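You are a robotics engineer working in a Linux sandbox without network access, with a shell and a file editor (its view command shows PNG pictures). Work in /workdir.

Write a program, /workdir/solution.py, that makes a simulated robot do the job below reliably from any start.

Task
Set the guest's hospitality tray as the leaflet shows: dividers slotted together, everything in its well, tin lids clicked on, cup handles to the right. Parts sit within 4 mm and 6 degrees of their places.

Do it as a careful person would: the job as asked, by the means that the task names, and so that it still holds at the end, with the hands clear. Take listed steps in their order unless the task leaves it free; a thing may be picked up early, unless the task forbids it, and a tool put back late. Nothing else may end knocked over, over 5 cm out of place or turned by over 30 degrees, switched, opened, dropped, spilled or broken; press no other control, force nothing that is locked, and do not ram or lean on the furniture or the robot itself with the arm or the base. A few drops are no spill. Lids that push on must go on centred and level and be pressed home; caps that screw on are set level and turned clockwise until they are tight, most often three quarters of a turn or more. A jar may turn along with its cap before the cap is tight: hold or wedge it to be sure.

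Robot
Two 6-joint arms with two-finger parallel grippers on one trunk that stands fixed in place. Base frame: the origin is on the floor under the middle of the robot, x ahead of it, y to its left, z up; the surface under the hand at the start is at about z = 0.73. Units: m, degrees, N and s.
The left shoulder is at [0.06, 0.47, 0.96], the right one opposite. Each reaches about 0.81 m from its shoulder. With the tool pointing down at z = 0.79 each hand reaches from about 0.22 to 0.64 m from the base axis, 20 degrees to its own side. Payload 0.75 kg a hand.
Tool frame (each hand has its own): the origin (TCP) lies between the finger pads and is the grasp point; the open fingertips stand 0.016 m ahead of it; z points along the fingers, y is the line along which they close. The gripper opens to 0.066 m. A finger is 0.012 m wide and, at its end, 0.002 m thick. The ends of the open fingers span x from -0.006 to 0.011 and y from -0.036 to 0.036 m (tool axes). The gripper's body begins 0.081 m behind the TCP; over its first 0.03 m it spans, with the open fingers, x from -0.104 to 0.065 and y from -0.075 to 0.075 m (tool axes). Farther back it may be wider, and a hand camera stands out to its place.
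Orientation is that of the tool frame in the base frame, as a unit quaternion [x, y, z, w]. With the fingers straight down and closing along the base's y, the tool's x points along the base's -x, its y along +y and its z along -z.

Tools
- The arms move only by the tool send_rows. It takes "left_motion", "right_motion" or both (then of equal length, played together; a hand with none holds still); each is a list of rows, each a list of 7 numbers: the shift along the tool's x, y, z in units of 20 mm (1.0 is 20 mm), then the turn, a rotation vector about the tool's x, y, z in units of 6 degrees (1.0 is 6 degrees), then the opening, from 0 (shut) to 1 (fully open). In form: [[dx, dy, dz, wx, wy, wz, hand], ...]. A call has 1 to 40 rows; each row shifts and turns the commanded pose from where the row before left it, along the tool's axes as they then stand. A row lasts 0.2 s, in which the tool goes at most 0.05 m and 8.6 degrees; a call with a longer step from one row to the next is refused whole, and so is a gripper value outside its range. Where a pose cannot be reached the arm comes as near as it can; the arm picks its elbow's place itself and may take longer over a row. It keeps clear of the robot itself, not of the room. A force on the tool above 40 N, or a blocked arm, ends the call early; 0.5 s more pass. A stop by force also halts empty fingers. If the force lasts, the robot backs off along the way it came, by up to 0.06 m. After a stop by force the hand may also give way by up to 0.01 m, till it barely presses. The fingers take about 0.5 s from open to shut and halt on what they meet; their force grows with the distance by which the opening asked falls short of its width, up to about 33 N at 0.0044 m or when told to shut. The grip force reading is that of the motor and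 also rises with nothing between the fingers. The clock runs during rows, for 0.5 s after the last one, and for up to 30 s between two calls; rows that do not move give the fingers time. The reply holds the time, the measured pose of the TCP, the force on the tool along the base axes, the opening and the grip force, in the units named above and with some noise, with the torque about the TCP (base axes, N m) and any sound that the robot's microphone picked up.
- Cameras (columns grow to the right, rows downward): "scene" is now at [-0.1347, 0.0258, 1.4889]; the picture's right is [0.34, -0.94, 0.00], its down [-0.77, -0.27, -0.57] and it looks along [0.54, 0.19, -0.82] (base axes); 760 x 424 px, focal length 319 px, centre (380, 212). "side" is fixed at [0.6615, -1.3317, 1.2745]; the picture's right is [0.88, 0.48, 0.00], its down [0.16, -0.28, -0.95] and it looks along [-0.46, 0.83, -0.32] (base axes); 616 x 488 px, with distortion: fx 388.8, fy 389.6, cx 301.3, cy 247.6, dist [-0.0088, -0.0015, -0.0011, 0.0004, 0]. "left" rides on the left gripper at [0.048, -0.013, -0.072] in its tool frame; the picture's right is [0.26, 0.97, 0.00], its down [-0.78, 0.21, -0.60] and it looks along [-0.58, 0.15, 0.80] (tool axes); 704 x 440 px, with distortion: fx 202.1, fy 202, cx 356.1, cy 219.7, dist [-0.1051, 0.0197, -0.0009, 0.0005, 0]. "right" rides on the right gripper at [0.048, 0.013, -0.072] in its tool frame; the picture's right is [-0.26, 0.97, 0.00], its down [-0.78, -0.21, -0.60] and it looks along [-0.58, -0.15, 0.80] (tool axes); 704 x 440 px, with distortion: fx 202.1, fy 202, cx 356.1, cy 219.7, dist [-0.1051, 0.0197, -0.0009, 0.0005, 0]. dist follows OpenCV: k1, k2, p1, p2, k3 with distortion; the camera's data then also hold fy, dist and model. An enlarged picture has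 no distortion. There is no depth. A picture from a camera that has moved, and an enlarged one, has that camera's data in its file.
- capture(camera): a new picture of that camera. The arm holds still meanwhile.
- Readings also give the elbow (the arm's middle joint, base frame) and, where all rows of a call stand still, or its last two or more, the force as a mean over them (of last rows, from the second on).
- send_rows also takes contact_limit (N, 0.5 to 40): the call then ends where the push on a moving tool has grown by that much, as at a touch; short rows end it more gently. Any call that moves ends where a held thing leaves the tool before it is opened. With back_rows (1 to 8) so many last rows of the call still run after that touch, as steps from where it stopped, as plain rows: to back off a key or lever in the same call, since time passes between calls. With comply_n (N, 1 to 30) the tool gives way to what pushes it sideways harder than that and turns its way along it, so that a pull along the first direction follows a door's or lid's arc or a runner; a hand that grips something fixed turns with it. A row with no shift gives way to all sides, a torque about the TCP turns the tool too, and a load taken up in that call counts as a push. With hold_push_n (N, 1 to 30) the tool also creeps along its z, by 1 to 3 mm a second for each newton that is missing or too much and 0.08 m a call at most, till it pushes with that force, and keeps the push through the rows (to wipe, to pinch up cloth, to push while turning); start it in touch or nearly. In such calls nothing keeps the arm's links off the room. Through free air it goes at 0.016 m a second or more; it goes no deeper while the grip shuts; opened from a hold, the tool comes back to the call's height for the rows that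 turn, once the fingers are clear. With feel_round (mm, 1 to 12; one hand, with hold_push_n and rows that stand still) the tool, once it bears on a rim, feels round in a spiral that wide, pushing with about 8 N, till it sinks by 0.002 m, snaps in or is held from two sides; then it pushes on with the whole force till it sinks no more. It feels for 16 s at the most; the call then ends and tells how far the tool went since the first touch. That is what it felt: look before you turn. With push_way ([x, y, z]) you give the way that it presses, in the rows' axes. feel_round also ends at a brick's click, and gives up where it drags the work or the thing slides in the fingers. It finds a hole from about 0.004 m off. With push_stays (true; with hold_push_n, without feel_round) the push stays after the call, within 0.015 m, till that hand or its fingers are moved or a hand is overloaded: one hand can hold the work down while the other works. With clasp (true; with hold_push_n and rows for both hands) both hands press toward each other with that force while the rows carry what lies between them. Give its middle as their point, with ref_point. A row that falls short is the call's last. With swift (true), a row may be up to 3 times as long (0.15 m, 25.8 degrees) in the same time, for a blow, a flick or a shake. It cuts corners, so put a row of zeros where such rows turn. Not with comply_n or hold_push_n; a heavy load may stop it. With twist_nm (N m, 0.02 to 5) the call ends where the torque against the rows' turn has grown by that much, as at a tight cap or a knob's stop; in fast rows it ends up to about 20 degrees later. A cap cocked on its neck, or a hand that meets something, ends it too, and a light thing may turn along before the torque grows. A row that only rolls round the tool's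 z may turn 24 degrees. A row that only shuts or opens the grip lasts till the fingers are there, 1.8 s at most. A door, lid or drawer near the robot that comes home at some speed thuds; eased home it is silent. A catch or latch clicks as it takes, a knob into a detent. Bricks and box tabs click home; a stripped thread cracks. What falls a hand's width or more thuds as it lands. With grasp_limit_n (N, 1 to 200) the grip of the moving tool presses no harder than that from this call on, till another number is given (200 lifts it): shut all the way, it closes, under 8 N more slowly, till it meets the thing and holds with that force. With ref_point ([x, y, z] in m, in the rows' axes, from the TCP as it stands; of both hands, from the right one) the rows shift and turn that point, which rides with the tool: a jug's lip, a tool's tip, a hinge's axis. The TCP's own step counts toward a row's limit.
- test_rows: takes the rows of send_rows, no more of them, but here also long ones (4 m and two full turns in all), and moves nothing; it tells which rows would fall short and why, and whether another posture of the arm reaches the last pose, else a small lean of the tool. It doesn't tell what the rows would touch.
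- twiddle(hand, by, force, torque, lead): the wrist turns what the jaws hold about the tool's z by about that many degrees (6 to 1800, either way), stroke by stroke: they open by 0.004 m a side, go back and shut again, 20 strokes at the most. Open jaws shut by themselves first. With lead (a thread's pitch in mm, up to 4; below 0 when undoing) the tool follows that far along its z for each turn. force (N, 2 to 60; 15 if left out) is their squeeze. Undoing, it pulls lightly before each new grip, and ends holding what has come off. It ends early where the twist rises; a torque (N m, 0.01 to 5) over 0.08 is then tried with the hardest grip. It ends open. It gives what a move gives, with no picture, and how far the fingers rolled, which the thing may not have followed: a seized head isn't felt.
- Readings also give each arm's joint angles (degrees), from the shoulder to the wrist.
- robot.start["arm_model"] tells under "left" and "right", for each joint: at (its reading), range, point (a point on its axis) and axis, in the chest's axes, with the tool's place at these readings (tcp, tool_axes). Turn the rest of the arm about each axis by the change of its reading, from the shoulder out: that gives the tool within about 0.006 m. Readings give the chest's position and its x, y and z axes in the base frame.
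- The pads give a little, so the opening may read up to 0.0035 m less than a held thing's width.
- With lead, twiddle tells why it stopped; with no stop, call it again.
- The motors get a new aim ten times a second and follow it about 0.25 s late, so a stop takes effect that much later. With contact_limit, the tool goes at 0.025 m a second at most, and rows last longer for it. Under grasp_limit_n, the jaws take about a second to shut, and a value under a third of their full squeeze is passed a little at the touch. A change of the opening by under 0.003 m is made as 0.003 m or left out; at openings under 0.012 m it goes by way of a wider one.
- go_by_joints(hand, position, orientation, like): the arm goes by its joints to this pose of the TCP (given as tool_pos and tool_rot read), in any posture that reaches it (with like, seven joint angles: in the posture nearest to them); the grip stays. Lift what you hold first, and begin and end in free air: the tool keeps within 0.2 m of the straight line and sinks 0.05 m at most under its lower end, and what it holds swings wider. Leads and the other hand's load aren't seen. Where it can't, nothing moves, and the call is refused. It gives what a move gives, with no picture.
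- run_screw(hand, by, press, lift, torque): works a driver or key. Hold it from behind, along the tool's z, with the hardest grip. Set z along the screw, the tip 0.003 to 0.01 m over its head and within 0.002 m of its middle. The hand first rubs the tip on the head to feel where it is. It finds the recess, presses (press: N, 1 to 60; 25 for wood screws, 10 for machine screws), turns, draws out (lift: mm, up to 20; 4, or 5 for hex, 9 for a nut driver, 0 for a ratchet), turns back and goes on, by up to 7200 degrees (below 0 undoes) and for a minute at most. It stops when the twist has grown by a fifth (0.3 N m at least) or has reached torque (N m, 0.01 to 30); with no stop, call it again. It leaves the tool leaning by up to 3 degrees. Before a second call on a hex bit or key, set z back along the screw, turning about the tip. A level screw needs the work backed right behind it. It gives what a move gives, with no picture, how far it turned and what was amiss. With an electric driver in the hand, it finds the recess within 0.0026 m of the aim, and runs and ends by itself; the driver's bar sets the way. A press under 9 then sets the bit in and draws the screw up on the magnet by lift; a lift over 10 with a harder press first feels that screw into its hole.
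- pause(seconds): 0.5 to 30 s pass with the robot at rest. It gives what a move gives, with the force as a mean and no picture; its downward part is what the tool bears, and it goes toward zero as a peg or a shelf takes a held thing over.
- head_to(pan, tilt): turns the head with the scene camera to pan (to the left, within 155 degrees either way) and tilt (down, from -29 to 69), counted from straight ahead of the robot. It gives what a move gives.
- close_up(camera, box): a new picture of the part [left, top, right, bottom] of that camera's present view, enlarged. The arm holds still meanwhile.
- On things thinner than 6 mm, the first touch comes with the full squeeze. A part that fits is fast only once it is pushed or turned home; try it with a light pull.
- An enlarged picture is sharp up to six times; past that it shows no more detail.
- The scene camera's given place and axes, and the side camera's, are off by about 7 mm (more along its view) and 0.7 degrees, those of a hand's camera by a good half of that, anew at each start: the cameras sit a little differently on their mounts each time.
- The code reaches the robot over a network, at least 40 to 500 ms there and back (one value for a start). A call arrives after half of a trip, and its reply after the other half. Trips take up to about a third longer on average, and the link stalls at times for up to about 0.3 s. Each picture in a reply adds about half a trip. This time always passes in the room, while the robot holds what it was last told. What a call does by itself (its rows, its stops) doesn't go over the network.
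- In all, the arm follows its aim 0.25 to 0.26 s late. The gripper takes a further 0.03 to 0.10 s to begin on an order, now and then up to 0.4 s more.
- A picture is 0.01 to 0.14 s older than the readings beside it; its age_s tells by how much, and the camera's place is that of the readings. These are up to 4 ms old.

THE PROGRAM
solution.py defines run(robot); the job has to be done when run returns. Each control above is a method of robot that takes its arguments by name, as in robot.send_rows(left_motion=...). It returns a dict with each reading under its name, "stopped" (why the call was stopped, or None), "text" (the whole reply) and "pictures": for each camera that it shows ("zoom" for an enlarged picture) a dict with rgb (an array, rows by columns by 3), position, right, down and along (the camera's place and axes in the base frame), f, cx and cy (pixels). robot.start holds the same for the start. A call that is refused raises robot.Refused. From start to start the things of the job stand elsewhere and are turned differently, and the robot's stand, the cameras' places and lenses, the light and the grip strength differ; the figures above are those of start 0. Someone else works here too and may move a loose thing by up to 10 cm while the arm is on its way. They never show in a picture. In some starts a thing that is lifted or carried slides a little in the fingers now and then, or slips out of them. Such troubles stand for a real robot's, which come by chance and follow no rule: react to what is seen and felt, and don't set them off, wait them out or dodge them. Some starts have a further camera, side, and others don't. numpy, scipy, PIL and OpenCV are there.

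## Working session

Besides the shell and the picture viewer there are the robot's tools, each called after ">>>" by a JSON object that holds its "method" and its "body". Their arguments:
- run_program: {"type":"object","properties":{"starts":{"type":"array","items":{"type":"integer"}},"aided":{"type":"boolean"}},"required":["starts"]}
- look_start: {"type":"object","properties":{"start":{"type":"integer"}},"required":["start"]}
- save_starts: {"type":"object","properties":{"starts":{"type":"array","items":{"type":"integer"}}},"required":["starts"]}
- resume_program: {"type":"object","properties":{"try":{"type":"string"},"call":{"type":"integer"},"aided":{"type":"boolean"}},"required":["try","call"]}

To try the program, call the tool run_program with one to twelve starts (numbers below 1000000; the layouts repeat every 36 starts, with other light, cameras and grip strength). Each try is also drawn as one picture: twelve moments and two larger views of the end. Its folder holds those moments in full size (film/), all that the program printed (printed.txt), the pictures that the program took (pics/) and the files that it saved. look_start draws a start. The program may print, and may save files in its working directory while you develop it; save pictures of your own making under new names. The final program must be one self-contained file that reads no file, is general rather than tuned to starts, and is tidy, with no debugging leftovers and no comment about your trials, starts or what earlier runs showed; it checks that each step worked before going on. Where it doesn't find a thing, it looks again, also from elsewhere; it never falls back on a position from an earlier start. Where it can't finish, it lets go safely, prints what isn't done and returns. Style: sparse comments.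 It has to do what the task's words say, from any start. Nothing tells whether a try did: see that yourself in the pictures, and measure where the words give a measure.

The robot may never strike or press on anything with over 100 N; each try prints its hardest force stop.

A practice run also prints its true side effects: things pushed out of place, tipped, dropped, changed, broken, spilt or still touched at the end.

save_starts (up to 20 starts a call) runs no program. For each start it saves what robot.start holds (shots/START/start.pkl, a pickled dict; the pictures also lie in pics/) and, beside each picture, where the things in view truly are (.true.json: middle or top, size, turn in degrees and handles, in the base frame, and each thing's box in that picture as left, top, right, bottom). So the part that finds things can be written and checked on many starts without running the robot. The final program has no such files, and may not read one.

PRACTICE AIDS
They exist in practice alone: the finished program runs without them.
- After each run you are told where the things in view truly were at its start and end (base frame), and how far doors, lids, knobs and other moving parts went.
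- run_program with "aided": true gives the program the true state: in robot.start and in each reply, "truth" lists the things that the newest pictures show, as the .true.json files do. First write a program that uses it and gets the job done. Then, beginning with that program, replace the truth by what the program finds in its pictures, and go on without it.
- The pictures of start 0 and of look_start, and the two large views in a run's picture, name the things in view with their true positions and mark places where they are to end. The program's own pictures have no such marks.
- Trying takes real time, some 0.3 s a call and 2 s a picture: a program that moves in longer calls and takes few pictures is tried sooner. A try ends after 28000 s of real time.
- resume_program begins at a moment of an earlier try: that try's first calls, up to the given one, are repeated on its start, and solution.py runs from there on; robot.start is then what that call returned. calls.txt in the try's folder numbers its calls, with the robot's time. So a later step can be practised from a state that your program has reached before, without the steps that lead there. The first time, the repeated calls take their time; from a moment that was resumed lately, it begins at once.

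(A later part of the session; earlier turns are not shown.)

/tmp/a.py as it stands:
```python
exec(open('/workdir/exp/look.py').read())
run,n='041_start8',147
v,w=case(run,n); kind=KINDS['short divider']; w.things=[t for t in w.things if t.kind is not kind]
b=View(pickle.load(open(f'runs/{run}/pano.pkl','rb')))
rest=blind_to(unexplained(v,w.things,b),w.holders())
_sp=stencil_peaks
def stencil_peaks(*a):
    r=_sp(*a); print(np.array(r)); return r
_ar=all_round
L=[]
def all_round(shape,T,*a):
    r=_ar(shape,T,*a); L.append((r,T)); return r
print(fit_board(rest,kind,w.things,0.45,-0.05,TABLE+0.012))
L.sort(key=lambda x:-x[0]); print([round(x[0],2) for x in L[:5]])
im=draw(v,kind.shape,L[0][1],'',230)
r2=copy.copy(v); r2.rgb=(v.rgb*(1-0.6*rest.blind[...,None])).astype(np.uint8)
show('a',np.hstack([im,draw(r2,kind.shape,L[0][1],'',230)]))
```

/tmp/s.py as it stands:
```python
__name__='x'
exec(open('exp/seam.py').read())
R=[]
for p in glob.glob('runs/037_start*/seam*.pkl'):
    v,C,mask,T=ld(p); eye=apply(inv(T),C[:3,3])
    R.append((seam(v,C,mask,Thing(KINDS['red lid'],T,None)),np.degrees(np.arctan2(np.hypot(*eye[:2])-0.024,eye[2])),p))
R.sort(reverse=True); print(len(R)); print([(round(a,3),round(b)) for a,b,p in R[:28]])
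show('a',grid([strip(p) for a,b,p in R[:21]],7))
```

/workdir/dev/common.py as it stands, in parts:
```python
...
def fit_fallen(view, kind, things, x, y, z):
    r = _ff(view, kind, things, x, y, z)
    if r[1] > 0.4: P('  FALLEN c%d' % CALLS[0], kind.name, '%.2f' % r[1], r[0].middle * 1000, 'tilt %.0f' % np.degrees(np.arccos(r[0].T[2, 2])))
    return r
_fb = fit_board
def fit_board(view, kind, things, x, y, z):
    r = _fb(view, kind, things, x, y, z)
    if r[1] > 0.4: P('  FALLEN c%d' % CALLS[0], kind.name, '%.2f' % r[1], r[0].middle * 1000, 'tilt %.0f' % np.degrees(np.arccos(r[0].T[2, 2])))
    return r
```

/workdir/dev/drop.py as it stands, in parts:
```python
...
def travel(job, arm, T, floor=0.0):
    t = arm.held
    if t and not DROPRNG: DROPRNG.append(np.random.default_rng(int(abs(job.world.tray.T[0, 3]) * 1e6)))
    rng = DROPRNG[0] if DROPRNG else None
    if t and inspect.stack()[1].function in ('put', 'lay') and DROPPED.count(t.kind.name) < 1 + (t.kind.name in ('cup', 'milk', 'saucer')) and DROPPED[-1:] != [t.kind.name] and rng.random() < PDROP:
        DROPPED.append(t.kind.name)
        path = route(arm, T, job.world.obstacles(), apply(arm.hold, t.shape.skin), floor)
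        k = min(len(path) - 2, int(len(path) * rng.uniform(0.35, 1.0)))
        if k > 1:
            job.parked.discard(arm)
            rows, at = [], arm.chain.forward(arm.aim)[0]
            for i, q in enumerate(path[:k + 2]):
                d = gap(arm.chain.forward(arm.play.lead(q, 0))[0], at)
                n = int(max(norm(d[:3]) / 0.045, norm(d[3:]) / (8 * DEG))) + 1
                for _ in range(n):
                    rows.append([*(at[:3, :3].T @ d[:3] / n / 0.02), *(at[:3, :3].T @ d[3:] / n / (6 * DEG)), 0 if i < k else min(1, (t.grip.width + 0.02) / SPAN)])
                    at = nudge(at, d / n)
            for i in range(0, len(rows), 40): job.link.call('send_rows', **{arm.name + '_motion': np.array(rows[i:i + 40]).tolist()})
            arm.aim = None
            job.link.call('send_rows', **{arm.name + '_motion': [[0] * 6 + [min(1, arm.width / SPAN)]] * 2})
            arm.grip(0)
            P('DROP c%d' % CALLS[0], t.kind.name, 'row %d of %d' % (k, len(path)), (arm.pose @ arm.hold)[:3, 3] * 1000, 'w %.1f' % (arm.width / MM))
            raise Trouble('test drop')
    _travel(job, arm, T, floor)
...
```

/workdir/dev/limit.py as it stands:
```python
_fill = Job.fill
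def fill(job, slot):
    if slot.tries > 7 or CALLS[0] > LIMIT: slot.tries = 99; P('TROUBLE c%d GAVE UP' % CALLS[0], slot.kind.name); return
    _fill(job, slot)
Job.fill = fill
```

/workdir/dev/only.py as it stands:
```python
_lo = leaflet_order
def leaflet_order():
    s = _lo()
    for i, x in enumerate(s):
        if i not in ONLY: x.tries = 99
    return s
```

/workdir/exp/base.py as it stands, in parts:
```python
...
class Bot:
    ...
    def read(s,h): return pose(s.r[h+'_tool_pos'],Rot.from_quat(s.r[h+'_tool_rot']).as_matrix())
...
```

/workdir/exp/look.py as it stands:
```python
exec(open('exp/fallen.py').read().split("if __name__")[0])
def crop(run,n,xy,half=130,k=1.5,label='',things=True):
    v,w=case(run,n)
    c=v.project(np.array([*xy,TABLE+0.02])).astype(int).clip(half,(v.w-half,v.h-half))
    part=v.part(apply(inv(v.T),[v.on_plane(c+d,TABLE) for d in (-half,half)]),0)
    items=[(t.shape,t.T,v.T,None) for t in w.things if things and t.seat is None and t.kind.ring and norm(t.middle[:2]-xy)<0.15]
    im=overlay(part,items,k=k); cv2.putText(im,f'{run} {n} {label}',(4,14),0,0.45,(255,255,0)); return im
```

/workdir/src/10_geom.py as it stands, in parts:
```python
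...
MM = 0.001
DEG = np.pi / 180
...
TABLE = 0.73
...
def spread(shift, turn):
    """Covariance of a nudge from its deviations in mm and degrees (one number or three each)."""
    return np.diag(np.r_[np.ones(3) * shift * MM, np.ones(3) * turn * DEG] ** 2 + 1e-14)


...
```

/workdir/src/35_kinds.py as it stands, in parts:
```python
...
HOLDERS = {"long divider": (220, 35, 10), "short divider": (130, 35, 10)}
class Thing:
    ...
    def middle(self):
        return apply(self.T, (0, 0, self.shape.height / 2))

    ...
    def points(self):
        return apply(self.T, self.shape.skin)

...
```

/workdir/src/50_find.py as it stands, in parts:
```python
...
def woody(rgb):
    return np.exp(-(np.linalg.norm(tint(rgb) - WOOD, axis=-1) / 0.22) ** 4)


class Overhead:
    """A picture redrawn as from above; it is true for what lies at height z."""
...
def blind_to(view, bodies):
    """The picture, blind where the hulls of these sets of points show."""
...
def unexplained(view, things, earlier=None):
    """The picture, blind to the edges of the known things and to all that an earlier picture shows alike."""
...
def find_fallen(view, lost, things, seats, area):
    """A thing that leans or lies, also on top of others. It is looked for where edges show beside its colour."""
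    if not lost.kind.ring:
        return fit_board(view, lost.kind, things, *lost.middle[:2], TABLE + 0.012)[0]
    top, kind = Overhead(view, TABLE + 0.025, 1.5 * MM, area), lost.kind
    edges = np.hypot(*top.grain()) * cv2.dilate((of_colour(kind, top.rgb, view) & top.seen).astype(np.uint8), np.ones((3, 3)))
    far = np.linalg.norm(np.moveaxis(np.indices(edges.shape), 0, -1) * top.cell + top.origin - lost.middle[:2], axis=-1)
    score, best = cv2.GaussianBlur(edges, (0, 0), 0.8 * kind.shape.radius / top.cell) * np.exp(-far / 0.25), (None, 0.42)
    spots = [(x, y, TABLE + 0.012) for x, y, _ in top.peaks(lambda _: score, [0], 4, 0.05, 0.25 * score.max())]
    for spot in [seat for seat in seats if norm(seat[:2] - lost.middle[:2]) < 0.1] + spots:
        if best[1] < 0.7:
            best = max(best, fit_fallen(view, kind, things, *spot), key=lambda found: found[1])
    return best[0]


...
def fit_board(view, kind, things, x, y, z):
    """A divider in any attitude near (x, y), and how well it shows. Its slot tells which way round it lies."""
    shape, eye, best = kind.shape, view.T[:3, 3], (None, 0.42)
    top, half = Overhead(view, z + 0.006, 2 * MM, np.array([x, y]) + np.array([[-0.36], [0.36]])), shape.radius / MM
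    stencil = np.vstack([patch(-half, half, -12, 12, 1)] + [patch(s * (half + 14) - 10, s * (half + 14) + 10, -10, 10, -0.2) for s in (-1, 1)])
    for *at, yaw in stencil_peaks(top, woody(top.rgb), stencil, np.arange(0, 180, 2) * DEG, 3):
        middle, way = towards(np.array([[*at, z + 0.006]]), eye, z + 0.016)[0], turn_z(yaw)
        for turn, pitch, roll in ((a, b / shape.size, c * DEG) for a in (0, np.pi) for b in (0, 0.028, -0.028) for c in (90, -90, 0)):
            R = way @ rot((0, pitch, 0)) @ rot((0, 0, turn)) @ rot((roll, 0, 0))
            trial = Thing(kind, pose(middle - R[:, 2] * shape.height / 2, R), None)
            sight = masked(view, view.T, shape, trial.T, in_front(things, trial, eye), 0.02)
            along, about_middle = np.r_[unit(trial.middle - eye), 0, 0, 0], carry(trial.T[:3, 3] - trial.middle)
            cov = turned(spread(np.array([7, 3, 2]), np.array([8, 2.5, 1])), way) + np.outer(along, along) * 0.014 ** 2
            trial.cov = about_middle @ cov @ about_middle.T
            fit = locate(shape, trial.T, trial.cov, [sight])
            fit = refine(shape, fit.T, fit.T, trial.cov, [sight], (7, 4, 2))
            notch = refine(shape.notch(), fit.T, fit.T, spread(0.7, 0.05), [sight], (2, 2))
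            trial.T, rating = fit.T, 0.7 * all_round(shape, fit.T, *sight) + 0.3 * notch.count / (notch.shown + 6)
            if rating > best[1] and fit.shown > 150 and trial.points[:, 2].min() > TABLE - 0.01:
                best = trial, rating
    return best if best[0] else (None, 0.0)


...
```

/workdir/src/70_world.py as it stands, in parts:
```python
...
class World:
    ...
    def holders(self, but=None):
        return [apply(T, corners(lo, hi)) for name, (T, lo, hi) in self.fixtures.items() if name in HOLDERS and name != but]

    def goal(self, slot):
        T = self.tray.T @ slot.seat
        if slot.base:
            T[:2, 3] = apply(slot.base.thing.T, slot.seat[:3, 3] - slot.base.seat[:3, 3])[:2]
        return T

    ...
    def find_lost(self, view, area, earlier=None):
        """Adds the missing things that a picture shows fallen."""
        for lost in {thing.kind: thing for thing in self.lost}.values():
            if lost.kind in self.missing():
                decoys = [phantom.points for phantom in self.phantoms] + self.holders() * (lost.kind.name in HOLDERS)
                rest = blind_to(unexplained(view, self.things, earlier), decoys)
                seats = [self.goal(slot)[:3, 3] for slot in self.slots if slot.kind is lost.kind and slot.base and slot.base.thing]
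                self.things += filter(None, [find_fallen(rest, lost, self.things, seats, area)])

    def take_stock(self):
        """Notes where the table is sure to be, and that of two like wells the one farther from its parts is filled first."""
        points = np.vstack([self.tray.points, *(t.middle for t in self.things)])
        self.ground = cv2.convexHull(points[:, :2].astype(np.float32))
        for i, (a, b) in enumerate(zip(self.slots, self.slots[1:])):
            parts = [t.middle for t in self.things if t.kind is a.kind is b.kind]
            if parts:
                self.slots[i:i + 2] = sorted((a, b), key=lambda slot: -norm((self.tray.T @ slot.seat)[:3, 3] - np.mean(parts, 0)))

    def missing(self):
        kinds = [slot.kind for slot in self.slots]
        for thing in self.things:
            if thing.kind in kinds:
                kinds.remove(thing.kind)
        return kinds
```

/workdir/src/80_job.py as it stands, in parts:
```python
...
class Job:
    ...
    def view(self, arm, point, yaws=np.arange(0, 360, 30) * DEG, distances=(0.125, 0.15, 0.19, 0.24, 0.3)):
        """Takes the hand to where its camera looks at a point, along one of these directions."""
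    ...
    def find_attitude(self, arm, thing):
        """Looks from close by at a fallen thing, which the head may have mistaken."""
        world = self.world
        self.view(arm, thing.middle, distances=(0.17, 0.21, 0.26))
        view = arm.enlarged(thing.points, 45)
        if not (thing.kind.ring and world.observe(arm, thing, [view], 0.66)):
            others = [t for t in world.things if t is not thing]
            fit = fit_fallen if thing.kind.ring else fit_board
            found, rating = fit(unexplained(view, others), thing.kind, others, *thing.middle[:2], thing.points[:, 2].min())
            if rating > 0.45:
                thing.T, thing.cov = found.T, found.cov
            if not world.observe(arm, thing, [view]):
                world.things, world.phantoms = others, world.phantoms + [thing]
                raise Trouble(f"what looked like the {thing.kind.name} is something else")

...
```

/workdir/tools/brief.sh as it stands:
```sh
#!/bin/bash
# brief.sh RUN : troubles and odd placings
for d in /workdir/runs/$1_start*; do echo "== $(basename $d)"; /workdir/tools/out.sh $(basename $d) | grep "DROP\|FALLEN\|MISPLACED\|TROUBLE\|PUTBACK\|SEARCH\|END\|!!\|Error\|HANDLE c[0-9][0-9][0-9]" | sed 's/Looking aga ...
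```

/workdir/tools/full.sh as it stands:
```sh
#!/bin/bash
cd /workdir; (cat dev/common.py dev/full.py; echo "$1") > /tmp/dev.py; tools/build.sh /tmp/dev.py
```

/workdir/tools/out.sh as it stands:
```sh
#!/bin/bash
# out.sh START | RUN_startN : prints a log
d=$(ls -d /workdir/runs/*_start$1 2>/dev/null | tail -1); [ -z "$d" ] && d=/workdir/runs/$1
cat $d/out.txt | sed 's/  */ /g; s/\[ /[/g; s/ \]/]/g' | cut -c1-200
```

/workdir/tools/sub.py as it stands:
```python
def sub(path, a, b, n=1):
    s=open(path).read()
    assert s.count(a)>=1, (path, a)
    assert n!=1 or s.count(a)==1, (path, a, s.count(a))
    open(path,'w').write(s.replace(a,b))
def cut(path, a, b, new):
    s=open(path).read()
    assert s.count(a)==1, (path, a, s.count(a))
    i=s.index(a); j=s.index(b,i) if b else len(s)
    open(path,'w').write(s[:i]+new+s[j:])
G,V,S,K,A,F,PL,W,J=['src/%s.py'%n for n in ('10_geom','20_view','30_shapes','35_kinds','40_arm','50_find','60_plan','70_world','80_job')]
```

View /workdir/view/a.png

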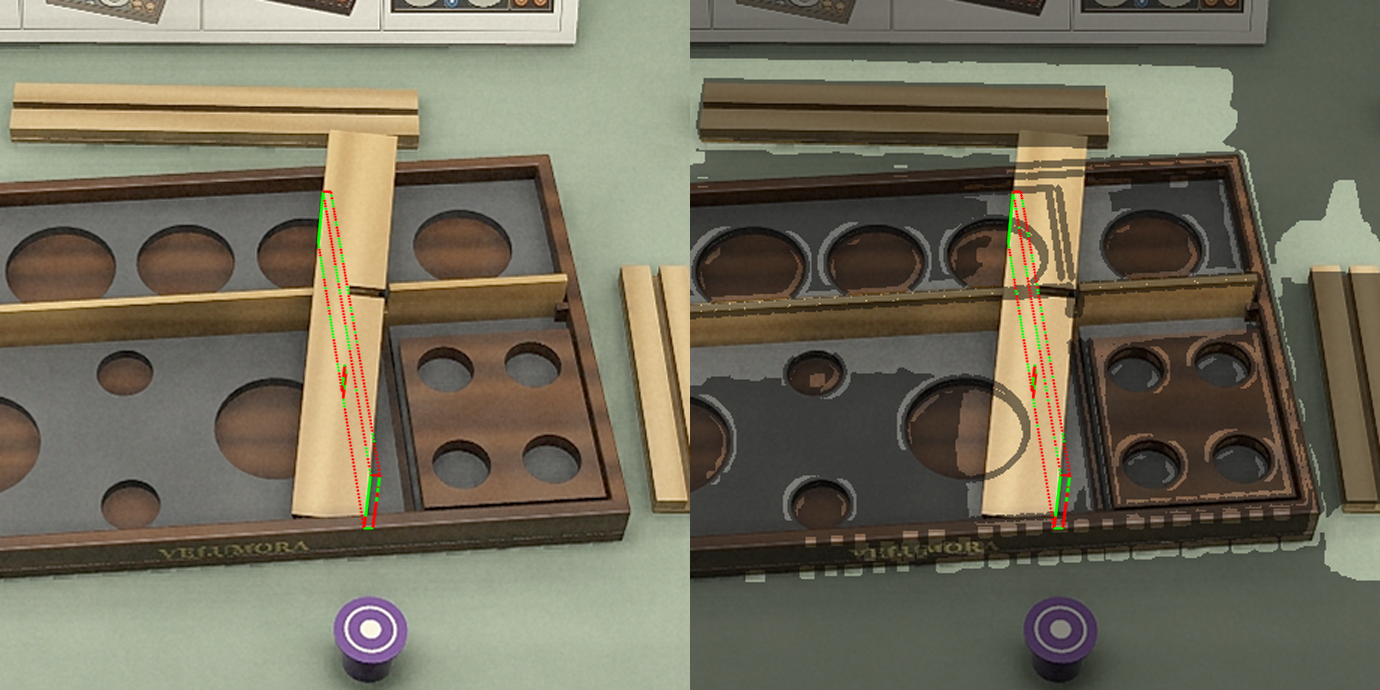

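```bash
cd /workdir && python - <<'E'
exec(open('tools/sub.py').read())
sub(F,'''def fit_board(view, kind, things, x, y, z):
    """A divider in any attitude near (x, y), and how well it shows. Its slot tells which way round it lies."""
    shape, eye, best = kind.shape, view.T[:3, 3], (None, 0.42)
    top, half = Overhead(view, z + 0.006, 2 * MM, np.array([x, y]) + np.array([[-0.36], [0.36]])), shape.radius / MM
''','''def fit_board(view, kind, things, x, y, z, decoys=()):
    """A divider that lies or stands near (x, y), and how well it shows. Its slot tells which way round it is."""
    shape, eye, best, half = kind.shape, view.T[:3, 3], (None, 0.45), kind.shape.radius / MM
    rest = blind_to(view, [*decoys, *(thing.points for thing in things if thing.kind.name in HOLDERS)])
    top = Overhead(rest, z + 0.006, 2 * MM, np.array([x, y]) + np.array([[-0.36], [0.36]]))
    pale = np.minimum(top.rgb.max(-1) / np.percentile(view.rgb[::4, ::4], 70), 1) ** 3
''')
sub(F,'''stencil_peaks(top, woody(top.rgb), stencil, np.arange(0, 180, 2) * DEG, 3):''','''stencil_peaks(top, woody(top.rgb) * pale, stencil, np.arange(0, 180, 2) * DEG, 3):''')
sub(F,'''    if not lost.kind.ring:
        return fit_board(view, lost.kind, things, *lost.middle[:2], TABLE + 0.012)[0]
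''','')
sub(F,'''    """A thing that leans or lies, also on top of others. It is''','''    """A round thing that leans or lies, also on top of others. It is''')
cut(W,'''            if lost.kind in self.missing():
                decoys''','''
    def take_stock''','''            decoys = [phantom.points for phantom in self.phantoms]
            if lost.kind in self.missing() and lost.kind.ring:
                seats = [self.goal(slot)[:3, 3] for slot in self.slots if slot.kind is lost.kind and slot.base and slot.base.thing]
                self.things += filter(None, [find_fallen(blind_to(unexplained(view, self.things, earlier), decoys), lost, self.things, seats, area)])
            elif lost.kind in self.missing():
                self.things += filter(None, fit_board(view, lost.kind, self.things, *lost.middle[:2], TABLE + 0.012, decoys + self.holders())[:1])
''')
sub(J,'''            others = [t for t in world.things if t is not thing]
            fit = fit_fallen if thing.kind.ring else fit_board
            found, rating = fit(unexplained(view, others), thing.kind, others, *thing.middle[:2], thing.points[:, 2].min())
''','''            others, spot = [t for t in world.things if t is not thing], (*thing.middle[:2], thing.points[:, 2].min())
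            if thing.kind.ring:
                found, rating = fit_fallen(unexplained(view, others), thing.kind, others, *spot)
            else:
                found, rating = fit_board(view, thing.kind, others, *spot, world.holders())
''')
E
sed -i 's/def fit_board(view, kind, things, x, y, z):/def fit_board(view, kind, things, *a):/; s/r = _fb(view, kind, things, x, y, z)/r = _fb(view, kind, things, *a)/' dev/common.py
python exp/board.py no
```

```text
040_start59 long  (array([ 0.583, -0.011,  0.745]), 105, array([0.765, 0.756, 0.769, 0.76 , 0.731, 0.722, 0.735, 0.726])) 6.8 s
041_start1 long  (array([0.432, 0.008, 0.755]), 90, array([0.756, 0.756, 0.76 , 0.76 , 0.75 , 0.75 , 0.754, 0.754])) 7.3 s
041_start2 long  (array([ 0.447, -0.017,  0.758]), 91, array([0.754, 0.754, 0.758, 0.758, 0.758, 0.758, 0.762, 0.762])) 7.3 s
041_start4 long  (array([ 0.434, -0.078,  0.762]), 3, array([0.736, 0.77 , 0.736, 0.77 , 0.754, 0.788, 0.754, 0.788])) 7.5 s
041_start6 long  (array([ 0.541, -0.022,  0.731]), 97, array([0.739, 0.735, 0.735, 0.731, 0.731, 0.727, 0.727, 0.723])) 6.9 s
041_start7 long  (array([ 0.536, -0.022,  0.752]), 91, array([0.755, 0.754, 0.759, 0.758, 0.746, 0.746, 0.75 , 0.75 ])) 6.8 s
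041_start59 long  (array([ 0.521, -0.008,  0.752]), 91, array([0.756, 0.755, 0.76 , 0.759, 0.745, 0.744, 0.749, 0.748])) 7.0 s
041_start1 short  (array([ 0.443, -0.103,  0.763]), 90, array([0.781, 0.781, 0.777, 0.777, 0.749, 0.749, 0.745, 0.745])) 5.8 s
041_start2 short  (array([0.443, 0.062, 0.754]), 90, array([0.741, 0.741, 0.745, 0.745, 0.762, 0.763, 0.766, 0.767])) 6.3 s
041_start8 short  (array([ 0.442, -0.073,  0.766]), 9, array([0.733, 0.766, 0.733, 0.766, 0.765, 0.798, 0.765, 0.798])) 6.3 s
```

```bash
cd /workdir && python - <<'E'
exec(open('tools/sub.py').read())
sub(F,'''            if rating > best[1] and fit.shown > 150 and trial.points[:, 2].min() > TABLE - 0.01:''','''            if rating > best[1] and fit.shown > 150 and abs(along[:3] @ fit.T[:3, 1]) > 0.3 and trial.points[:, 2].min() > TABLE - 0.006:''')
E
python exp/board.py no 0 4 9; sed -i 's/^rest=.*/rest=v/; s/0.45,-0.05,TABLE+0.012)/0.45,-0.05,TABLE+0.012,w.holders())/; s/^show.*/show("a",np.hstack([draw(v,kind.shape,L[i][1],"%.2f"%L[i][0],200) for i in range(3)]))/' /tmp/a.py; python /tmp/a.py
```

```text
040_start59 long  (array([ 0.572, -0.01 ,  0.757]), 104, array([0.765, 0.757, 0.769, 0.761, 0.753, 0.745, 0.757, 0.749])) 6.9 s
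041_start6 long  (array([ 0.539, -0.02 ,  0.734]), 96, array([0.734, 0.73 , 0.73 , 0.726, 0.741, 0.737, 0.737, 0.733])) 7.2 s
041_start8 short  [] 6.0 s
[[ 0.458  -0.058   3.1067]
 [ 0.43   -0.046   0.0349]
 [ 0.488  -0.062   0.0698]]
(None, 0.0)
[np.float64(0.55), np.float64(0.54), np.float64(0.53), np.float64(0.52), np.float64(0.49)]
```

View /workdir/view/a.png

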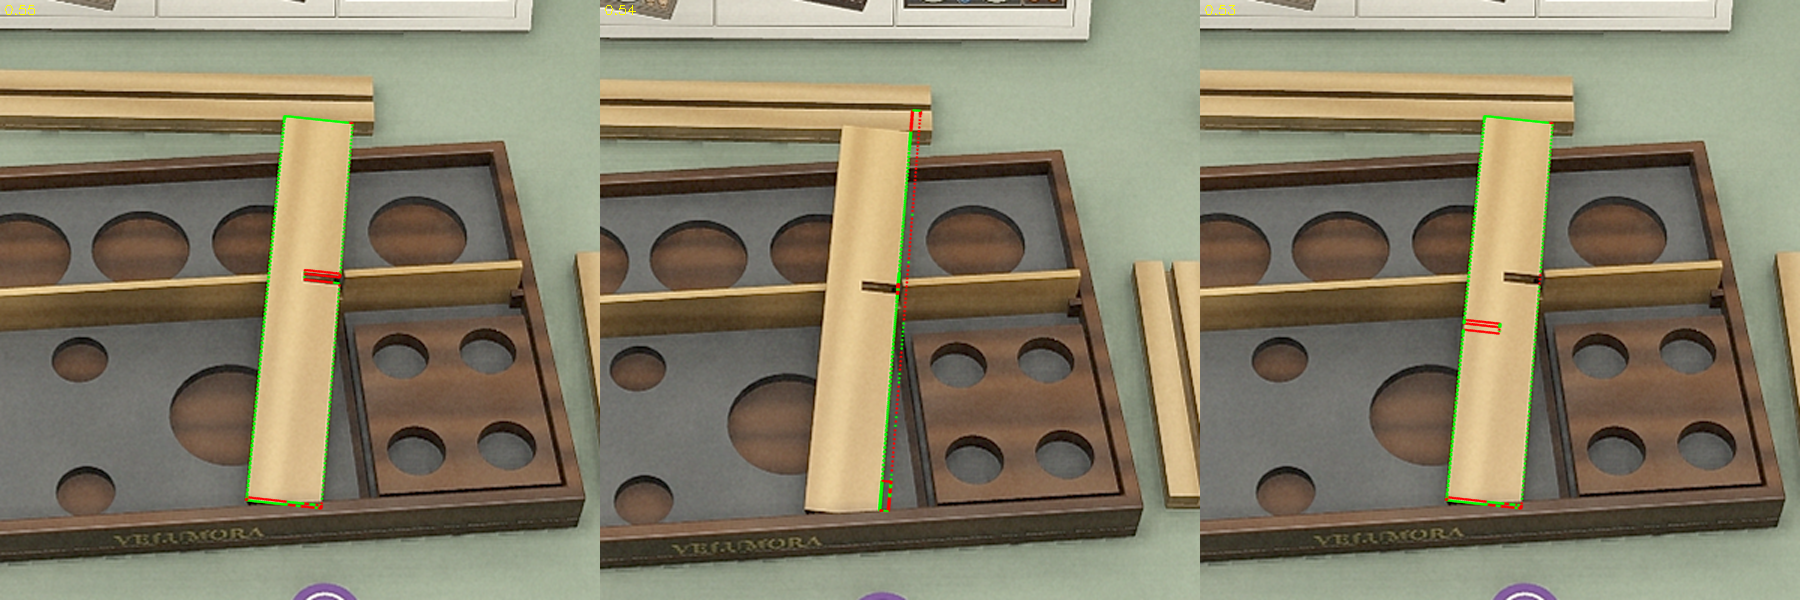

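```bash
cd /workdir && python - <<'E'
exec(open('tools/sub.py').read())
sub(F,'''spread(0.7, 0.05), [sight], (2, 2))''','''spread(1.5, 0.05), [sight], (3, 2))''')
sub(F,'''view.T[:3, 3], (None, 0.45), kind''','''view.T[:3, 3], (None, 0.4), kind''')
E
python exp/board.py no 8 9
sed -i "s/if t and inspect.stack/if t and (t.kind.ring or DIV) and inspect.stack/" dev/drop.py
tools/full.sh "LIMIT=1500
ONLY=(0,1,10,13,14,15,16,17,18,19)
PDROP=0.5
DIV=0
$(cat dev/limit.py dev/only.py dev/drop.py)"
```

```text
041_start2 short  (array([0.443, 0.062, 0.754]), 90, array([0.741, 0.741, 0.745, 0.745, 0.762, 0.763, 0.766, 0.767])) 6.1 s
041_start8 short  (array([ 0.433, -0.052,  0.77 ]), 93, array([0.747, 0.746, 0.751, 0.75 , 0.79 , 0.788, 0.794, 0.792])) 5.7 s
2710 solution.py
```

>>> {"method": "run_program", "body": {"starts": [10,11,12,13]}}

```text
start 10: the program did not end by itself; ended at 912 s after 917 calls; force stops 0; side effects: none; picture: runs/042_start10/film.png
truly, at the start (base frame, m): hospitality tray middle [0.445, 0.077, 0.743], turned -88.0 degrees; long divider middle [0.628, 0.041, 0.751], turned -81.0 degrees; short divider middle [0.489, -0.156, 0.751], turned -5.0 degrees; strong coffee capsule middle [0.372, -0.231, 0.744], turned -22.0 degrees; strong coffee capsule middle [0.463, -0.337, 0.744], turned -151.0 degrees; mild coffee capsule middle [0.693, -0.257, 0.744], turned -103.0 degrees; mild coffee capsule middle [0.364, -0.348, 0.744], turned -53.0 degrees; milk portion middle [0.31, -0.42, 0.743], turned 129.0 degrees; milk portion middle [0.464, -0.398, 0.743], turned 34.0 degrees; green tea tin middle [0.579, -0.312, 0.76], turned -116.0 degrees; breakfast tea tin middle [0.615, -0.208, 0.76], turned -95.0 degrees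; sugar bowl middle [0.655, 0.438, 0.753], turned 115.0 degrees; sugar bowl lid middle [0.616, 0.55, 0.744], turned -78.0 degrees; saucer middle [0.375, 0.372, 0.74], turned -93.0 degrees; coffee cup middle [0.53, 0.31, 0.758], turned 10.0 degrees; saucer middle [0.4, 0.551, 0.74], turned -78.0 degrees
truly, at the end (base frame, m): hospitality tray middle [0.445, 0.077, 0.743], turned -88.0 degrees; long divider middle [0.458, 0.078, 0.755], turned -88.0 degrees; short divider middle [0.447, -0.005, 0.755], turned 2.0 degrees; strong coffee capsule middle [0.372, -0.231, 0.744], turned -22.0 degrees; strong coffee capsule middle [0.463, -0.337, 0.744], turned -151.0 degrees; mild coffee capsule middle [0.693, -0.257, 0.744], turned -103.0 degrees; mild coffee capsule middle [0.364, -0.348, 0.744], turned -53.0 degrees; milk portion middle [0.31, -0.42, 0.743], turned 129.0 degrees; milk portion middle [0.464, -0.398, 0.743], turned 34.0 degrees; green tea tin middle [0.579, -0.312, 0.76], turned -116.0 degrees; breakfast tea tin middle [0.615, -0.208, 0.76], turned -95.0 degrees; sugar bowl middle [0.507, -0.05, 0.761], turned 119.0 degrees; sugar bowl lid middle [0.508, -0.051, 0.791], turned -29.0 degrees; saucer middle [0.396, 0.191, 0.748], turned 66.0 degrees; coffee cup middle [0.397, 0.181, 0.773], turned -88.0 degrees; saucer middle [0.402, 0.051, 0.748], turned -77.0 degrees

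start 11: the simulator could not run this start; take another

start 12: the program ran to its end; ended at 1290 s after 1078 calls; force stops 0; side effects: none; picture: runs/042_start12/film.png
truly, at the start (base frame, m): hospitality tray middle [0.413, 0.025, 0.743], turned -90.0 degrees; long divider middle [0.584, -0.01, 0.751], turned -90.0 degrees; short divider middle [0.368, -0.208, 0.751], turned 4.0 degrees; strong coffee capsule middle [0.353, -0.305, 0.744], turned 156.0 degrees; strong coffee capsule middle [0.299, -0.41, 0.744], turned 180.0 degrees; mild coffee capsule middle [0.479, -0.471, 0.744], turned -84.0 degrees; mild coffee capsule middle [0.404, -0.447, 0.744], turned 124.0 degrees; milk portion middle [0.286, -0.325, 0.743], turned 20.0 degrees; milk portion middle [0.375, -0.378, 0.743], turned 151.0 degrees; green tea tin middle [0.641, -0.311, 0.76], turned -161.0 degrees; breakfast tea tin middle [0.554, -0.273, 0.76], turned -168.0 degrees; sugar bowl middle [0.625, 0.389, 0.753], turned 64.0 degrees; sugar bowl lid middle [0.441, 0.455, 0.744], turned -4.0 degrees; saucer middle [0.346, 0.338, 0.74], turned -29.0 degrees; coffee cup middle [0.483, 0.262, 0.758], turned 10.0 degrees; saucer middle [0.334, 0.495, 0.74], turned -171.0 degrees
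truly, at the end (base frame, m): hospitality tray middle [0.413, 0.025, 0.743], turned -90.0 degrees; long divider middle [0.427, 0.025, 0.755], turned -90.0 degrees; short divider middle [0.413, -0.057, 0.755], turned 0.0 degrees; strong coffee capsule middle [0.353, -0.305, 0.744], turned 156.0 degrees; strong coffee capsule middle [0.299, -0.41, 0.744], turned 180.0 degrees; mild coffee capsule middle [0.479, -0.471, 0.744], turned -84.0 degrees; mild coffee capsule middle [0.404, -0.447, 0.744], turned 124.0 degrees; milk portion middle [0.286, -0.325, 0.743], turned 20.0 degrees; milk portion middle [0.375, -0.378, 0.743], turned 151.0 degrees; green tea tin middle [0.641, -0.311, 0.76], turned -161.0 degrees; breakfast tea tin middle [0.554, -0.273, 0.76], turned -168.0 degrees; sugar bowl middle [0.472, -0.103, 0.761], turned 95.0 degrees; sugar bowl lid middle [0.472, -0.103, 0.791], turned -113.0 degrees; saucer middle [0.368, 0.141, 0.748], turned -128.0 degrees; coffee cup middle [0.555, 0.287, 0.758], turned 10.0 degrees; saucer middle [0.368, 0.0, 0.748], turned -176.0 degrees
Not done: strong capsule, strong capsule, mild capsule, mild capsule, milk, milk, green tin, red tin, green lid, red lid, cup, cup

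start 13: the program ran to its end; ended at 1730 s after 1152 calls; force stops 0; side effects: none; picture: runs/042_start13/film.png
truly, at the start (base frame, m): hospitality tray middle [0.361, 0.018, 0.743], turned -91.0 degrees; long divider middle [0.535, 0.005, 0.751], turned -79.0 degrees; short divider middle [0.363, -0.207, 0.751], turned 0.0 degrees; strong coffee capsule middle [0.33, -0.3, 0.744], turned -81.0 degrees; strong coffee capsule middle [0.29, -0.396, 0.744], turned 69.0 degrees; mild coffee capsule middle [0.376, -0.426, 0.744], turned -150.0 degrees; mild coffee capsule middle [0.273, -0.262, 0.744], turned -146.0 degrees; milk portion middle [0.4, -0.355, 0.743], turned -119.0 degrees; milk portion middle [0.622, -0.273, 0.743], turned 15.0 degrees; green tea tin middle [0.466, -0.357, 0.76], turned -105.0 degrees; breakfast tea tin middle [0.478, -0.252, 0.76], turned -91.0 degrees; sugar bowl middle [0.532, 0.451, 0.753], turned -135.0 degrees; sugar bowl lid middle [0.411, 0.497, 0.744], turned -172.0 degrees; saucer middle [0.294, 0.288, 0.74], turned -75.0 degrees; coffee cup middle [0.431, 0.265, 0.758], turned 4.0 degrees; saucer middle [0.248, 0.476, 0.74], turned 117.0 degrees
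truly, at the end (base frame, m): hospitality tray middle [0.372, 0.011, 0.743], turned -92.0 degrees; long divider middle [0.386, 0.009, 0.755], turned -92.0 degrees; short divider middle [0.369, -0.072, 0.755], turned -2.0 degrees; strong coffee capsule middle [0.33, -0.3, 0.744], turned -81.0 degrees; strong coffee capsule middle [0.29, -0.396, 0.744], turned 69.0 degrees; mild coffee capsule middle [0.376, -0.426, 0.744], turned -150.0 degrees; mild coffee capsule middle [0.273, -0.262, 0.744], turned -146.0 degrees; milk portion middle [0.4, -0.355, 0.743], turned -119.0 degrees; milk portion middle [0.622, -0.273, 0.743], turned 15.0 degrees; green tea tin middle [0.466, -0.357, 0.76], turned -105.0 degrees; breakfast tea tin middle [0.478, -0.252, 0.76], turned -91.0 degrees; sugar bowl middle [0.426, -0.12, 0.761], turned 104.0 degrees; sugar bowl lid middle [0.427, -0.12, 0.791], turned 7.0 degrees; saucer middle [0.33, 0.129, 0.748], turned 88.0 degrees; coffee cup middle [0.363, 0.054, 0.771], turned -51.0 degrees; saucer middle [0.326, -0.013, 0.748], turned 172.0 degrees
Not done: strong capsule, strong capsule, mild capsule, mild capsule, milk, milk, green tin, red tin, green lid, red lid, cup, cup, bottle
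```

```bash
cd /workdir && tools/brief.sh 042 50 | grep -v HANDLE; cat runs/042_start10/printed.txt | tail -5; tools/out.sh 042_start10 | tail -5; tail -3 runs/042_start10/calls.txt
```

```text
== 042_start10

c280 the milk has been moved. (+3)
 !! 376 send_rows None ['heard: thud']
DROP c378 sugar bowl row 36 of 39 [502.12 -55.11 791.95] w 0.0
c378 test drop.
 !! 421 send_rows None ['heard: thud']
DROP c423 sugar lid row 25 of 41 [539.89 10.23 939.01] w 0.0
c423 test drop.
c442 the mild capsule has been moved. (+1)
DROP c563 saucer row 20 of 25 [393.57 52.3 828.15] w 0.0
c563 test drop.
 FALLEN c577 saucer 0.93 [401.9 80.3 762.29] tilt 10
 MISPLACED c754 cup [0.16 0.36 -0.73 -6.45] tilt 0.2 t 757
DROP c894 bottle row 7 of 13 [515.77 178.47 771.3] w 0.0
c894 test drop.
 FALLEN c909 bottle 0.72 [615.89 258.41 761.91] tilt 91
== 042_start11

c391 the short divider does not go in.
PUTBACK c412
 !! 575 send_rows None ['heard: thud']
DROP c577 sugar bowl row 27 of 42 [440.87 -62.56 940.63] w 0.8
c577 test drop.
 FALLEN c591 sugar bowl 0.43 [457.16 -68.56 781.34] tilt 103
 FALLEN c600 sugar bowl 0.46 [448.73 -64.12 765.74] tilt 79
c607 the red tin has been moved.
 FALLEN c621 sugar bowl 0.40 [458.49 -65.34 779.97] tilt 101
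 FALLEN c624 sugar bowl 0.54 [666.64 90.49 774.06] tilt 52
SEARCHED c624
c627 what looked like the sugar bowl is something else.
 FALLEN c642 sugar bowl 0.43 [458.56 -68.83 779.81] tilt 103
 FALLEN c647 sugar bowl 0.44 [448.95 -64.55 765.98] tilt 79
c647 what looked like the sugar bowl is something else.
c661 GAVE UP sugar bowl
DROP c686 saucer row 22 of 25 [345.05 37.37 813.76] w 0.0
c686 test drop.
DROP c854 cup row 9 of 14 [347.77 177.42 801.77] w 0.0
c854 test drop.
 FALLEN c868 sugar bowl 0.56 [439.89 309.43 777.21] tilt 65
 FALLEN c871 cup 0.41 [439.55 332.37 774.34] tilt 118
== 042_start12

DROP c274 sugar lid row 26 of 28 [472.71 -101.15 812.77] w 0.0
c274 test drop.
DROP c322 saucer row 18 of 23 [366.22 8.72 840.12] w 0.0
c322 test drop.
 FALLEN c336 saucer 0.91 [366.83 65.33 758.2] tilt 0
c345 the mild capsule has been moved.
 FALLEN c361 saucer 0.88 [367.06 65.32 758.22] tilt 1
c496 the cup's handle is not to be seen.
c534 the cup's handle is not to be seen.
c571 the cup's handle is not to be seen.
c607 the cup's handle is not to be seen.
c638 the cup's handle is not to be seen.
c669 the cup's handle is not to be seen.
c699 the cup's handle is not to be seen.
c713 GAVE UP cup
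c735 the cup's handle is not to be seen.
c771 the cup's handle is not to be seen.
c807 the cup's handle is not to be seen.
== 042_start13

DROP c481 cup row 19 of 23 [316.45 -12.47 812.32] w 0.0
c481 test drop.
 FALLEN c495 cup 0.58 [306.06 -19.27 774.79] tilt 60
 FALLEN c495 cup 0.58 [312.23 -18.62 767.12] tilt 66
 FALLEN c495 cup 0.79 [309.83 -18.21 771.56] tilt 63
 FALLEN c502 cup 0.41 [303.11 -23.6 763.96] tilt 100
c502 what looked like the cup is something else.
c550 the left arm has met something.
PUTBACK c569
c615 the left arm has met something.
 FALLEN c628 cup 0.41 [298.04 -21.06 771.07] tilt 114
c631 the left arm has met something.
 FALLEN c645 cup 0.66 [347.35 55.42 774.67] tilt 41
 FALLEN c645 cup 0.66 [347. 55.36 775.16] tilt 41
 FALLEN c645 cup 0.65 [346.79 55.35 775.42] tilt 41
 FALLEN c645 cup 0.66 [346.99 55.38 775.12] tilt 41
c681 the cup is not to be seen in the fingers.
c690 the left arm has met something.
PUTBACK c719
 FALLEN c729 cup 0.59 [333.42 13.41 771.15] tilt 49
 FALLEN c729 cup 0.58 [350.44 56.15 778.74] tilt 76
 FALLEN c729 cup 0.58 [350.51 55.96 778.06] tilt 75
 FALLEN c729 cup 0.58 [332.92 13.36 771.8] tilt 49
 FALLEN c729 cup 0.59 [350.64 55.92 777.96] tilt 75
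 FALLEN c729 cup 0.58 [351.31 56.03 777.18] tilt 75
 FALLEN c734 cup 0.62 [320.15 -28.99 772.89] tilt 63
c749 the cup's handle is not to be seen.
 FALLEN c765 cup 0.53 [314.6 -31.7 781.48] tilt 110
 FALLEN c765 cup 0.52 [359.28 53.62 775.01] tilt 71
 FALLEN c765 cup 0.53 [356.17 53.38 778.7] tilt 70
 FALLEN c765 cup 0.53 [346.64 10.09 771.64] tilt 51
c765 GAVE UP cup
 fit265 c914 milk m0.52 n52 d [-1.32 0.28 -0.14 -0. -0. 0.] sd [0.63 2.58 0.76]
 check c914 milk f709 m0.52 n100 [-1.32 0.28 -0.14 -0. -0. 0.]
 travel c916 left [605.35 316.47 805.85] err [-0.12 -0.25 -0.3 -0.09 0.27 0.25]
 fit266 c917 bottle m0.37 n195 d [7.79 2.13 -8.09 2.21 -1.06 -0.66] sd [0.24 0.69 0.58]
 fit267 c917 bottle m0.40 n204 d [6.87 1.85 -7.54 0.17 -0.06 -2.12] sd [0.21 0.73 0.64]
915 910.7 s send_rows
916 911.6 s go_by_joints
917 911.7 s close_up
```

```bash
cd /workdir && for s in 10 11 12 13; do echo "== $s"; ls -lt --time-style=full-iso runs/042_start$s | head -6 | cut -c25-; tools/out.sh 042_start$s | tail -3; done; cat runs/042_start10/printed.txt; free -m; uptime; ps aux --sort=-%cpu | head -5 | cut -c1-200
```

```text
== 10

    4096 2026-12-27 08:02:11.316803112 +0000 film
   78389 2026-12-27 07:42:31.922062782 +0000 fit267.jpg
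   43370 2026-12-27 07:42:31.900760006 +0000 out.txt
   79240 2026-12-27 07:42:31.689538856 +0000 fit266.jpg
   20480 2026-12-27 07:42:31.351854086 +0000 pics
 travel c916 left [605.35 316.47 805.85] err [-0.12 -0.25 -0.3 -0.09 0.27 0.25]
 fit266 c917 bottle m0.37 n195 d [7.79 2.13 -8.09 2.21 -1.06 -0.66] sd [0.24 0.69 0.58]
 fit267 c917 bottle m0.40 n204 d [6.87 1.85 -7.54 0.17 -0.06 -2.12] sd [0.21 0.73 0.64]
== 11

   60200 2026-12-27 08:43:14.598505172 +0000 fit3108.jpg
  153195 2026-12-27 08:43:14.598505172 +0000 out.txt
   51023 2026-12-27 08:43:14.449681490 +0000 fit3107.jpg
   70668 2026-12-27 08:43:14.374594885 +0000 fit3106.jpg
   77298 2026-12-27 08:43:14.272762731 +0000 fit3105.jpg
 fit3107 c1210 bottle m0.37 n205 d [0. 1.17 0.86 0.1 -0.01 0.02] sd [0.34 0.16 0.35]
 fit3108 c1210 bottle m0.45 n243 d [1.81 1.44 -0.68 -1.35 -0.5 -1.68] sd [0.38 0.14 0.39]
TROUBLE c1210 Looking again: what looked like the bottle is something else.
== 12

    4096 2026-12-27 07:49:19.288774895 +0000 film
  190776 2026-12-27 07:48:26.736587083 +0000 steps.pkl
   50726 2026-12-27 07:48:26.733821594 +0000 out.txt
     131 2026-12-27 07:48:26.733821594 +0000 printed.txt
    6030 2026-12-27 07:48:26.733821594 +0000 world1078.pkl
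SURVEY c1078 missing [] open [2, 3, 4]
TROUBLE c1078 Not done: strong capsule, strong capsule, mild capsule, mild capsule, milk, milk, green tin, red tin, green lid, red lid, cup, cup
END c1078 real 1633 cpu 126
== 13

    4096 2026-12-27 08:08:54.820817860 +0000 film
  218096 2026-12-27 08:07:46.760815372 +0000 steps.pkl
  173582 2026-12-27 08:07:46.755883001 +0000 out.txt
     139 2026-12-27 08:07:46.755883001 +0000 printed.txt
    5706 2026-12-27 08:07:46.755883001 +0000 world1152.pkl
SURVEY c1152 missing ['bottle'] open [2, 3, 4]
TROUBLE c1152 Not done: strong capsule, strong capsule, mild capsule, mild capsule, milk, milk, green tin, red tin, green lid, red lid, cup, cup, bottle
END c1152 real 2792 cpu 844
               total        used        free      shared  buff/cache   available
Mem:            3984         407        3056          13         784        3576
Swap:              0           0           0
 08:44:20 up 15:03,  0 users,  load average: 0.48, 0.87, 1.00
USER       PID %CPU %MEM    VSZ   RSS TTY      STAT START   TIME COMMAND
root     10874  0.5  0.0      0     0 ?        I    03:02   1:46 [kdamond.0]
root         1  0.4  0.3  67112 14724 ?        S<Ll Dec26   4:08 /process_api --firecracker-init --addr 0.0.0.0:2024 --max-ws-buffer-size 32768 --block-local-connections --log-vsock-port 5002 --contro
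root     13761  0.0  0.0      0     0 ?        I    08:43   0:00 [kworker/0:1-events]
```

```bash
cd /workdir && dmesg 2>/dev/null | grep -i "oom\|killed" | tail -5; tools/out.sh 042_start12 | awk '/c496/{exit} /PLACED.*saucer/{n++} n>=2' | tail -22 | cut -c1-130; tools/out.sh 042_start10 | grep -B7 -m2 "has been moved" | cut -c1-130
```

```text
 PLACED c473 saucer [0.08 -0.74 -0.44 -0.] tilt 0.2 t 557
 travel c475 left [468.75 399.32 916.48] err [0.58 -0.64 1.57 -0.04 -0.26 -0.]
 travel c479 left [468.75 399.32 806.43] err [-0.1 0.34 -0.07 -0.01 -0.16 0.06]
 fit169 c480 cup m0.87 n387 d [0.79 0.21 -0.65 0.1 0.08 0.06] sd [0.17 0.26 0.17]
 HANDLE c480 support 0.27 turned 0
 travel c482 left [426.84 384.14 916.48] err [0.46 -0.93 2.46 -0.12 -0.02 -0.24]
 travel c486 left [426.84 384.14 794.04] err [0.09 -0.37 0.24 -0.27 0.27 0.08]
 fit170 c487 cup m0.98 n387 d [0.05 0.1 -0.13 0.01 -0.03 0.01] sd [0.21 0.16 0.12]
 HANDLE c487 support 0.16 turned -70
 travel c490 left [420.19 358.24 916.48] err [-0.36 0.14 -0.53 -0.11 0.05 -0.19]
 travel c495 left [420.19 358.24 793.98] err [-0.21 0.9 0.04 0.28 -0.13 -0.15]
 PLACED c273 short divider [0.04 1.17 -1.46 0.07] tilt 1.2 t 243
PICK c273 sugar bowl left [645.25 436.28 729.78] w66 grasp [-1.18 1.41 46.18] lean 30 q [4. 63. 57. -33. 47. 80.]
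 travel c275 right [259.9 -699.9 1029.8] err [1.26 -0.29 1.24 -0.42 -0.02 0.37]
 travel c277 left [644.15 437.77 916.66] err [0.22 0.05 0.68 0.1 -0.09 0.11]
 check c279 milk f202 m0.15 n34 [0.03 0.04 -0.05 -0. 0. 0.]
 fit90 c280 milk m0.24 n20 d [-2.51 0.91 -0.58 -0.01 -0.02 -0.] sd [0.72 2.72 0.73]
 check c280 milk f671 m0.24 n84 [-2.51 0.91 -0.58 -0.01 -0.02 -0.]
TROUBLE c280 Looking again: the milk has been moved.
--
 check c294 short divider f1280 m0.78 n268 [0.11 0.03 0.04 -0.01 0. -0.04]
SURVEY c294 missing [] open [2, 3, 4]
PICK c294 sugar bowl left [645.27 436.3 729.77] w66 grasp [-1.18 1.41 46.18] lean 30 q [4. 63. 57. -33. 47. 80.]
 travel c296 left [644.17 437.8 916.68] err [0.07 -0.05 0.75 0.37 -0.22 -0.01]
 check c298 milk f202 m0.19 n21 [0.09 -0.01 -0.01 0. 0. -0.]
 fit93 c299 milk m0.22 n18 d [-1.73 0.02 0.25 0. -0.01 -0.] sd [1.17 2.75 0.77]
 check c299 milk f672 m0.22 n81 [-1.73 0.02 0.25 0. -0.01 -0.]
TROUBLE c299 Looking again: the milk has been moved.
```

```bash
cd /workdir && tools/out.sh 042_start12 | grep "HANDLE" | head -24 | awk '{printf "%s:%s/%s ", $2,$4,$6}'; echo; cat tools/fits.py; python tools/fits.py 042_start12 169 170 171; grep -n "class Cup" -A32 src/30_shapes.py
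```

```text
c480:0.27/0 c487:0.16/-70 c496:0.16/-40 c520:0.27/0 c527:0.14/-69 c534:0.16/-50 c557:0.26/0 c564:0.15/-80 c571:0.15/-50 c593:0.27/0 c600:0.16/-69 c607:0.15/-50 c627:0.27/0 c632:0.16/-70 c638:0.15/-40 c659:0.27/0 c664:0.17/-69 c669:0.16/-50 c689:0.27/0 c694:0.14/-80 c699:0.14/-40 c720:0.27/0 c727:0.17/-70 c735:0.16/-40 
import sys,cv2,glob,numpy as np
d=sorted(glob.glob('/workdir/runs/*_start%s'%sys.argv[1]))[-1] if sys.argv[1].isdigit() else '/workdir/runs/'+sys.argv[1]
ims=[cv2.imread(f'{d}/fit{n}.jpg') for n in sys.argv[2:]]
rows=[[]]
for i in ims:
    if sum(j.shape[1] for j in rows[-1])+i.shape[1]>1500 and rows[-1]: rows.append([])
    rows[-1].append(i)
R=[np.hstack([np.pad(i,((0,max(j.shape[0] for j in r)-i.shape[0]),(0,0),(0,0))) for i in r]) for r in rows]
w=max(r.shape[1] for r in R)
cv2.imwrite('/workdir/view/a.png',np.vstack([np.pad(r,((0,0),(0,w-r.shape[1]),(0,0))) for r in R]))
167:class Cup(Turned):
168-    """A round thing with a handle, a bent rod on the side of x."""
169-
170-    HANDLE = np.insert([(28, 47.2), (38.53, 47.76), (42.62, 45.83), (44.39, 41.76), (44.64, 32.72), (42.24, 29.08), (27, 22.23)], 1, 0, 1)
171-    ROD = 3.09
172-
173-    def __init__(self, *arguments):
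174-        super().__init__(*arguments)
175-        rod = np.vstack([self.HANDLE + self.ROD * d for d in np.vstack([np.eye(3), -np.eye(3)])]) * MM
176-        self.hulls, self.skin = [self.skin, rod], np.vstack([self.skin, rod])
177-        self.tiers += [(x * MM, 6 * MM, 52 * MM) for x in (33, 39, 45)]
178-
179-    def handle(self, eye, step):
180-        P, t = joined([line(a, b, step / 1.5) for a, b in zip(self.HANDLE, self.HANDLE[1:])])
181-        side = unit(np.cross(t, eye - P)) * self.ROD
182-        E, t = np.vstack([P + side, P - side]), np.vstack([t, t])
183-        sight = unit(eye - E)
184-        apart = np.linalg.norm(np.cross(P[None] - E[:, None], sight[:, None]), axis=-1).min(1)
185-        ok = ~self.hides(E, eye) & (apart > 0.85 * self.ROD)
186-        return E[ok], t[ok]
187-
188-    def edges(self, eye, step):
189-        return joined([super().edges(eye, step), self.handle(eye, step)])
190-
191-
192-class Divider(Shape):
193-    """A board along x with a slot from its upper or lower edge; it may stand in a holder (length, width, height)."""
194-
195-    def __init__(self, length, slot, slot_up, holder=None):
196-        self.size, self.radius, self.height = length * MM, length / 2 * MM, 34 * MM
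197-        self.slot, self.slot_up = slot, slot_up
198-        half, a, b = length / 2, slot - GROOVE, slot + GROOVE
199-        notch = [(b, 34), (b, 17), (a, 17), (a, 34)] if slot_up else [(b, 0), (b, 17), (a, 17), (a, 0)]
```

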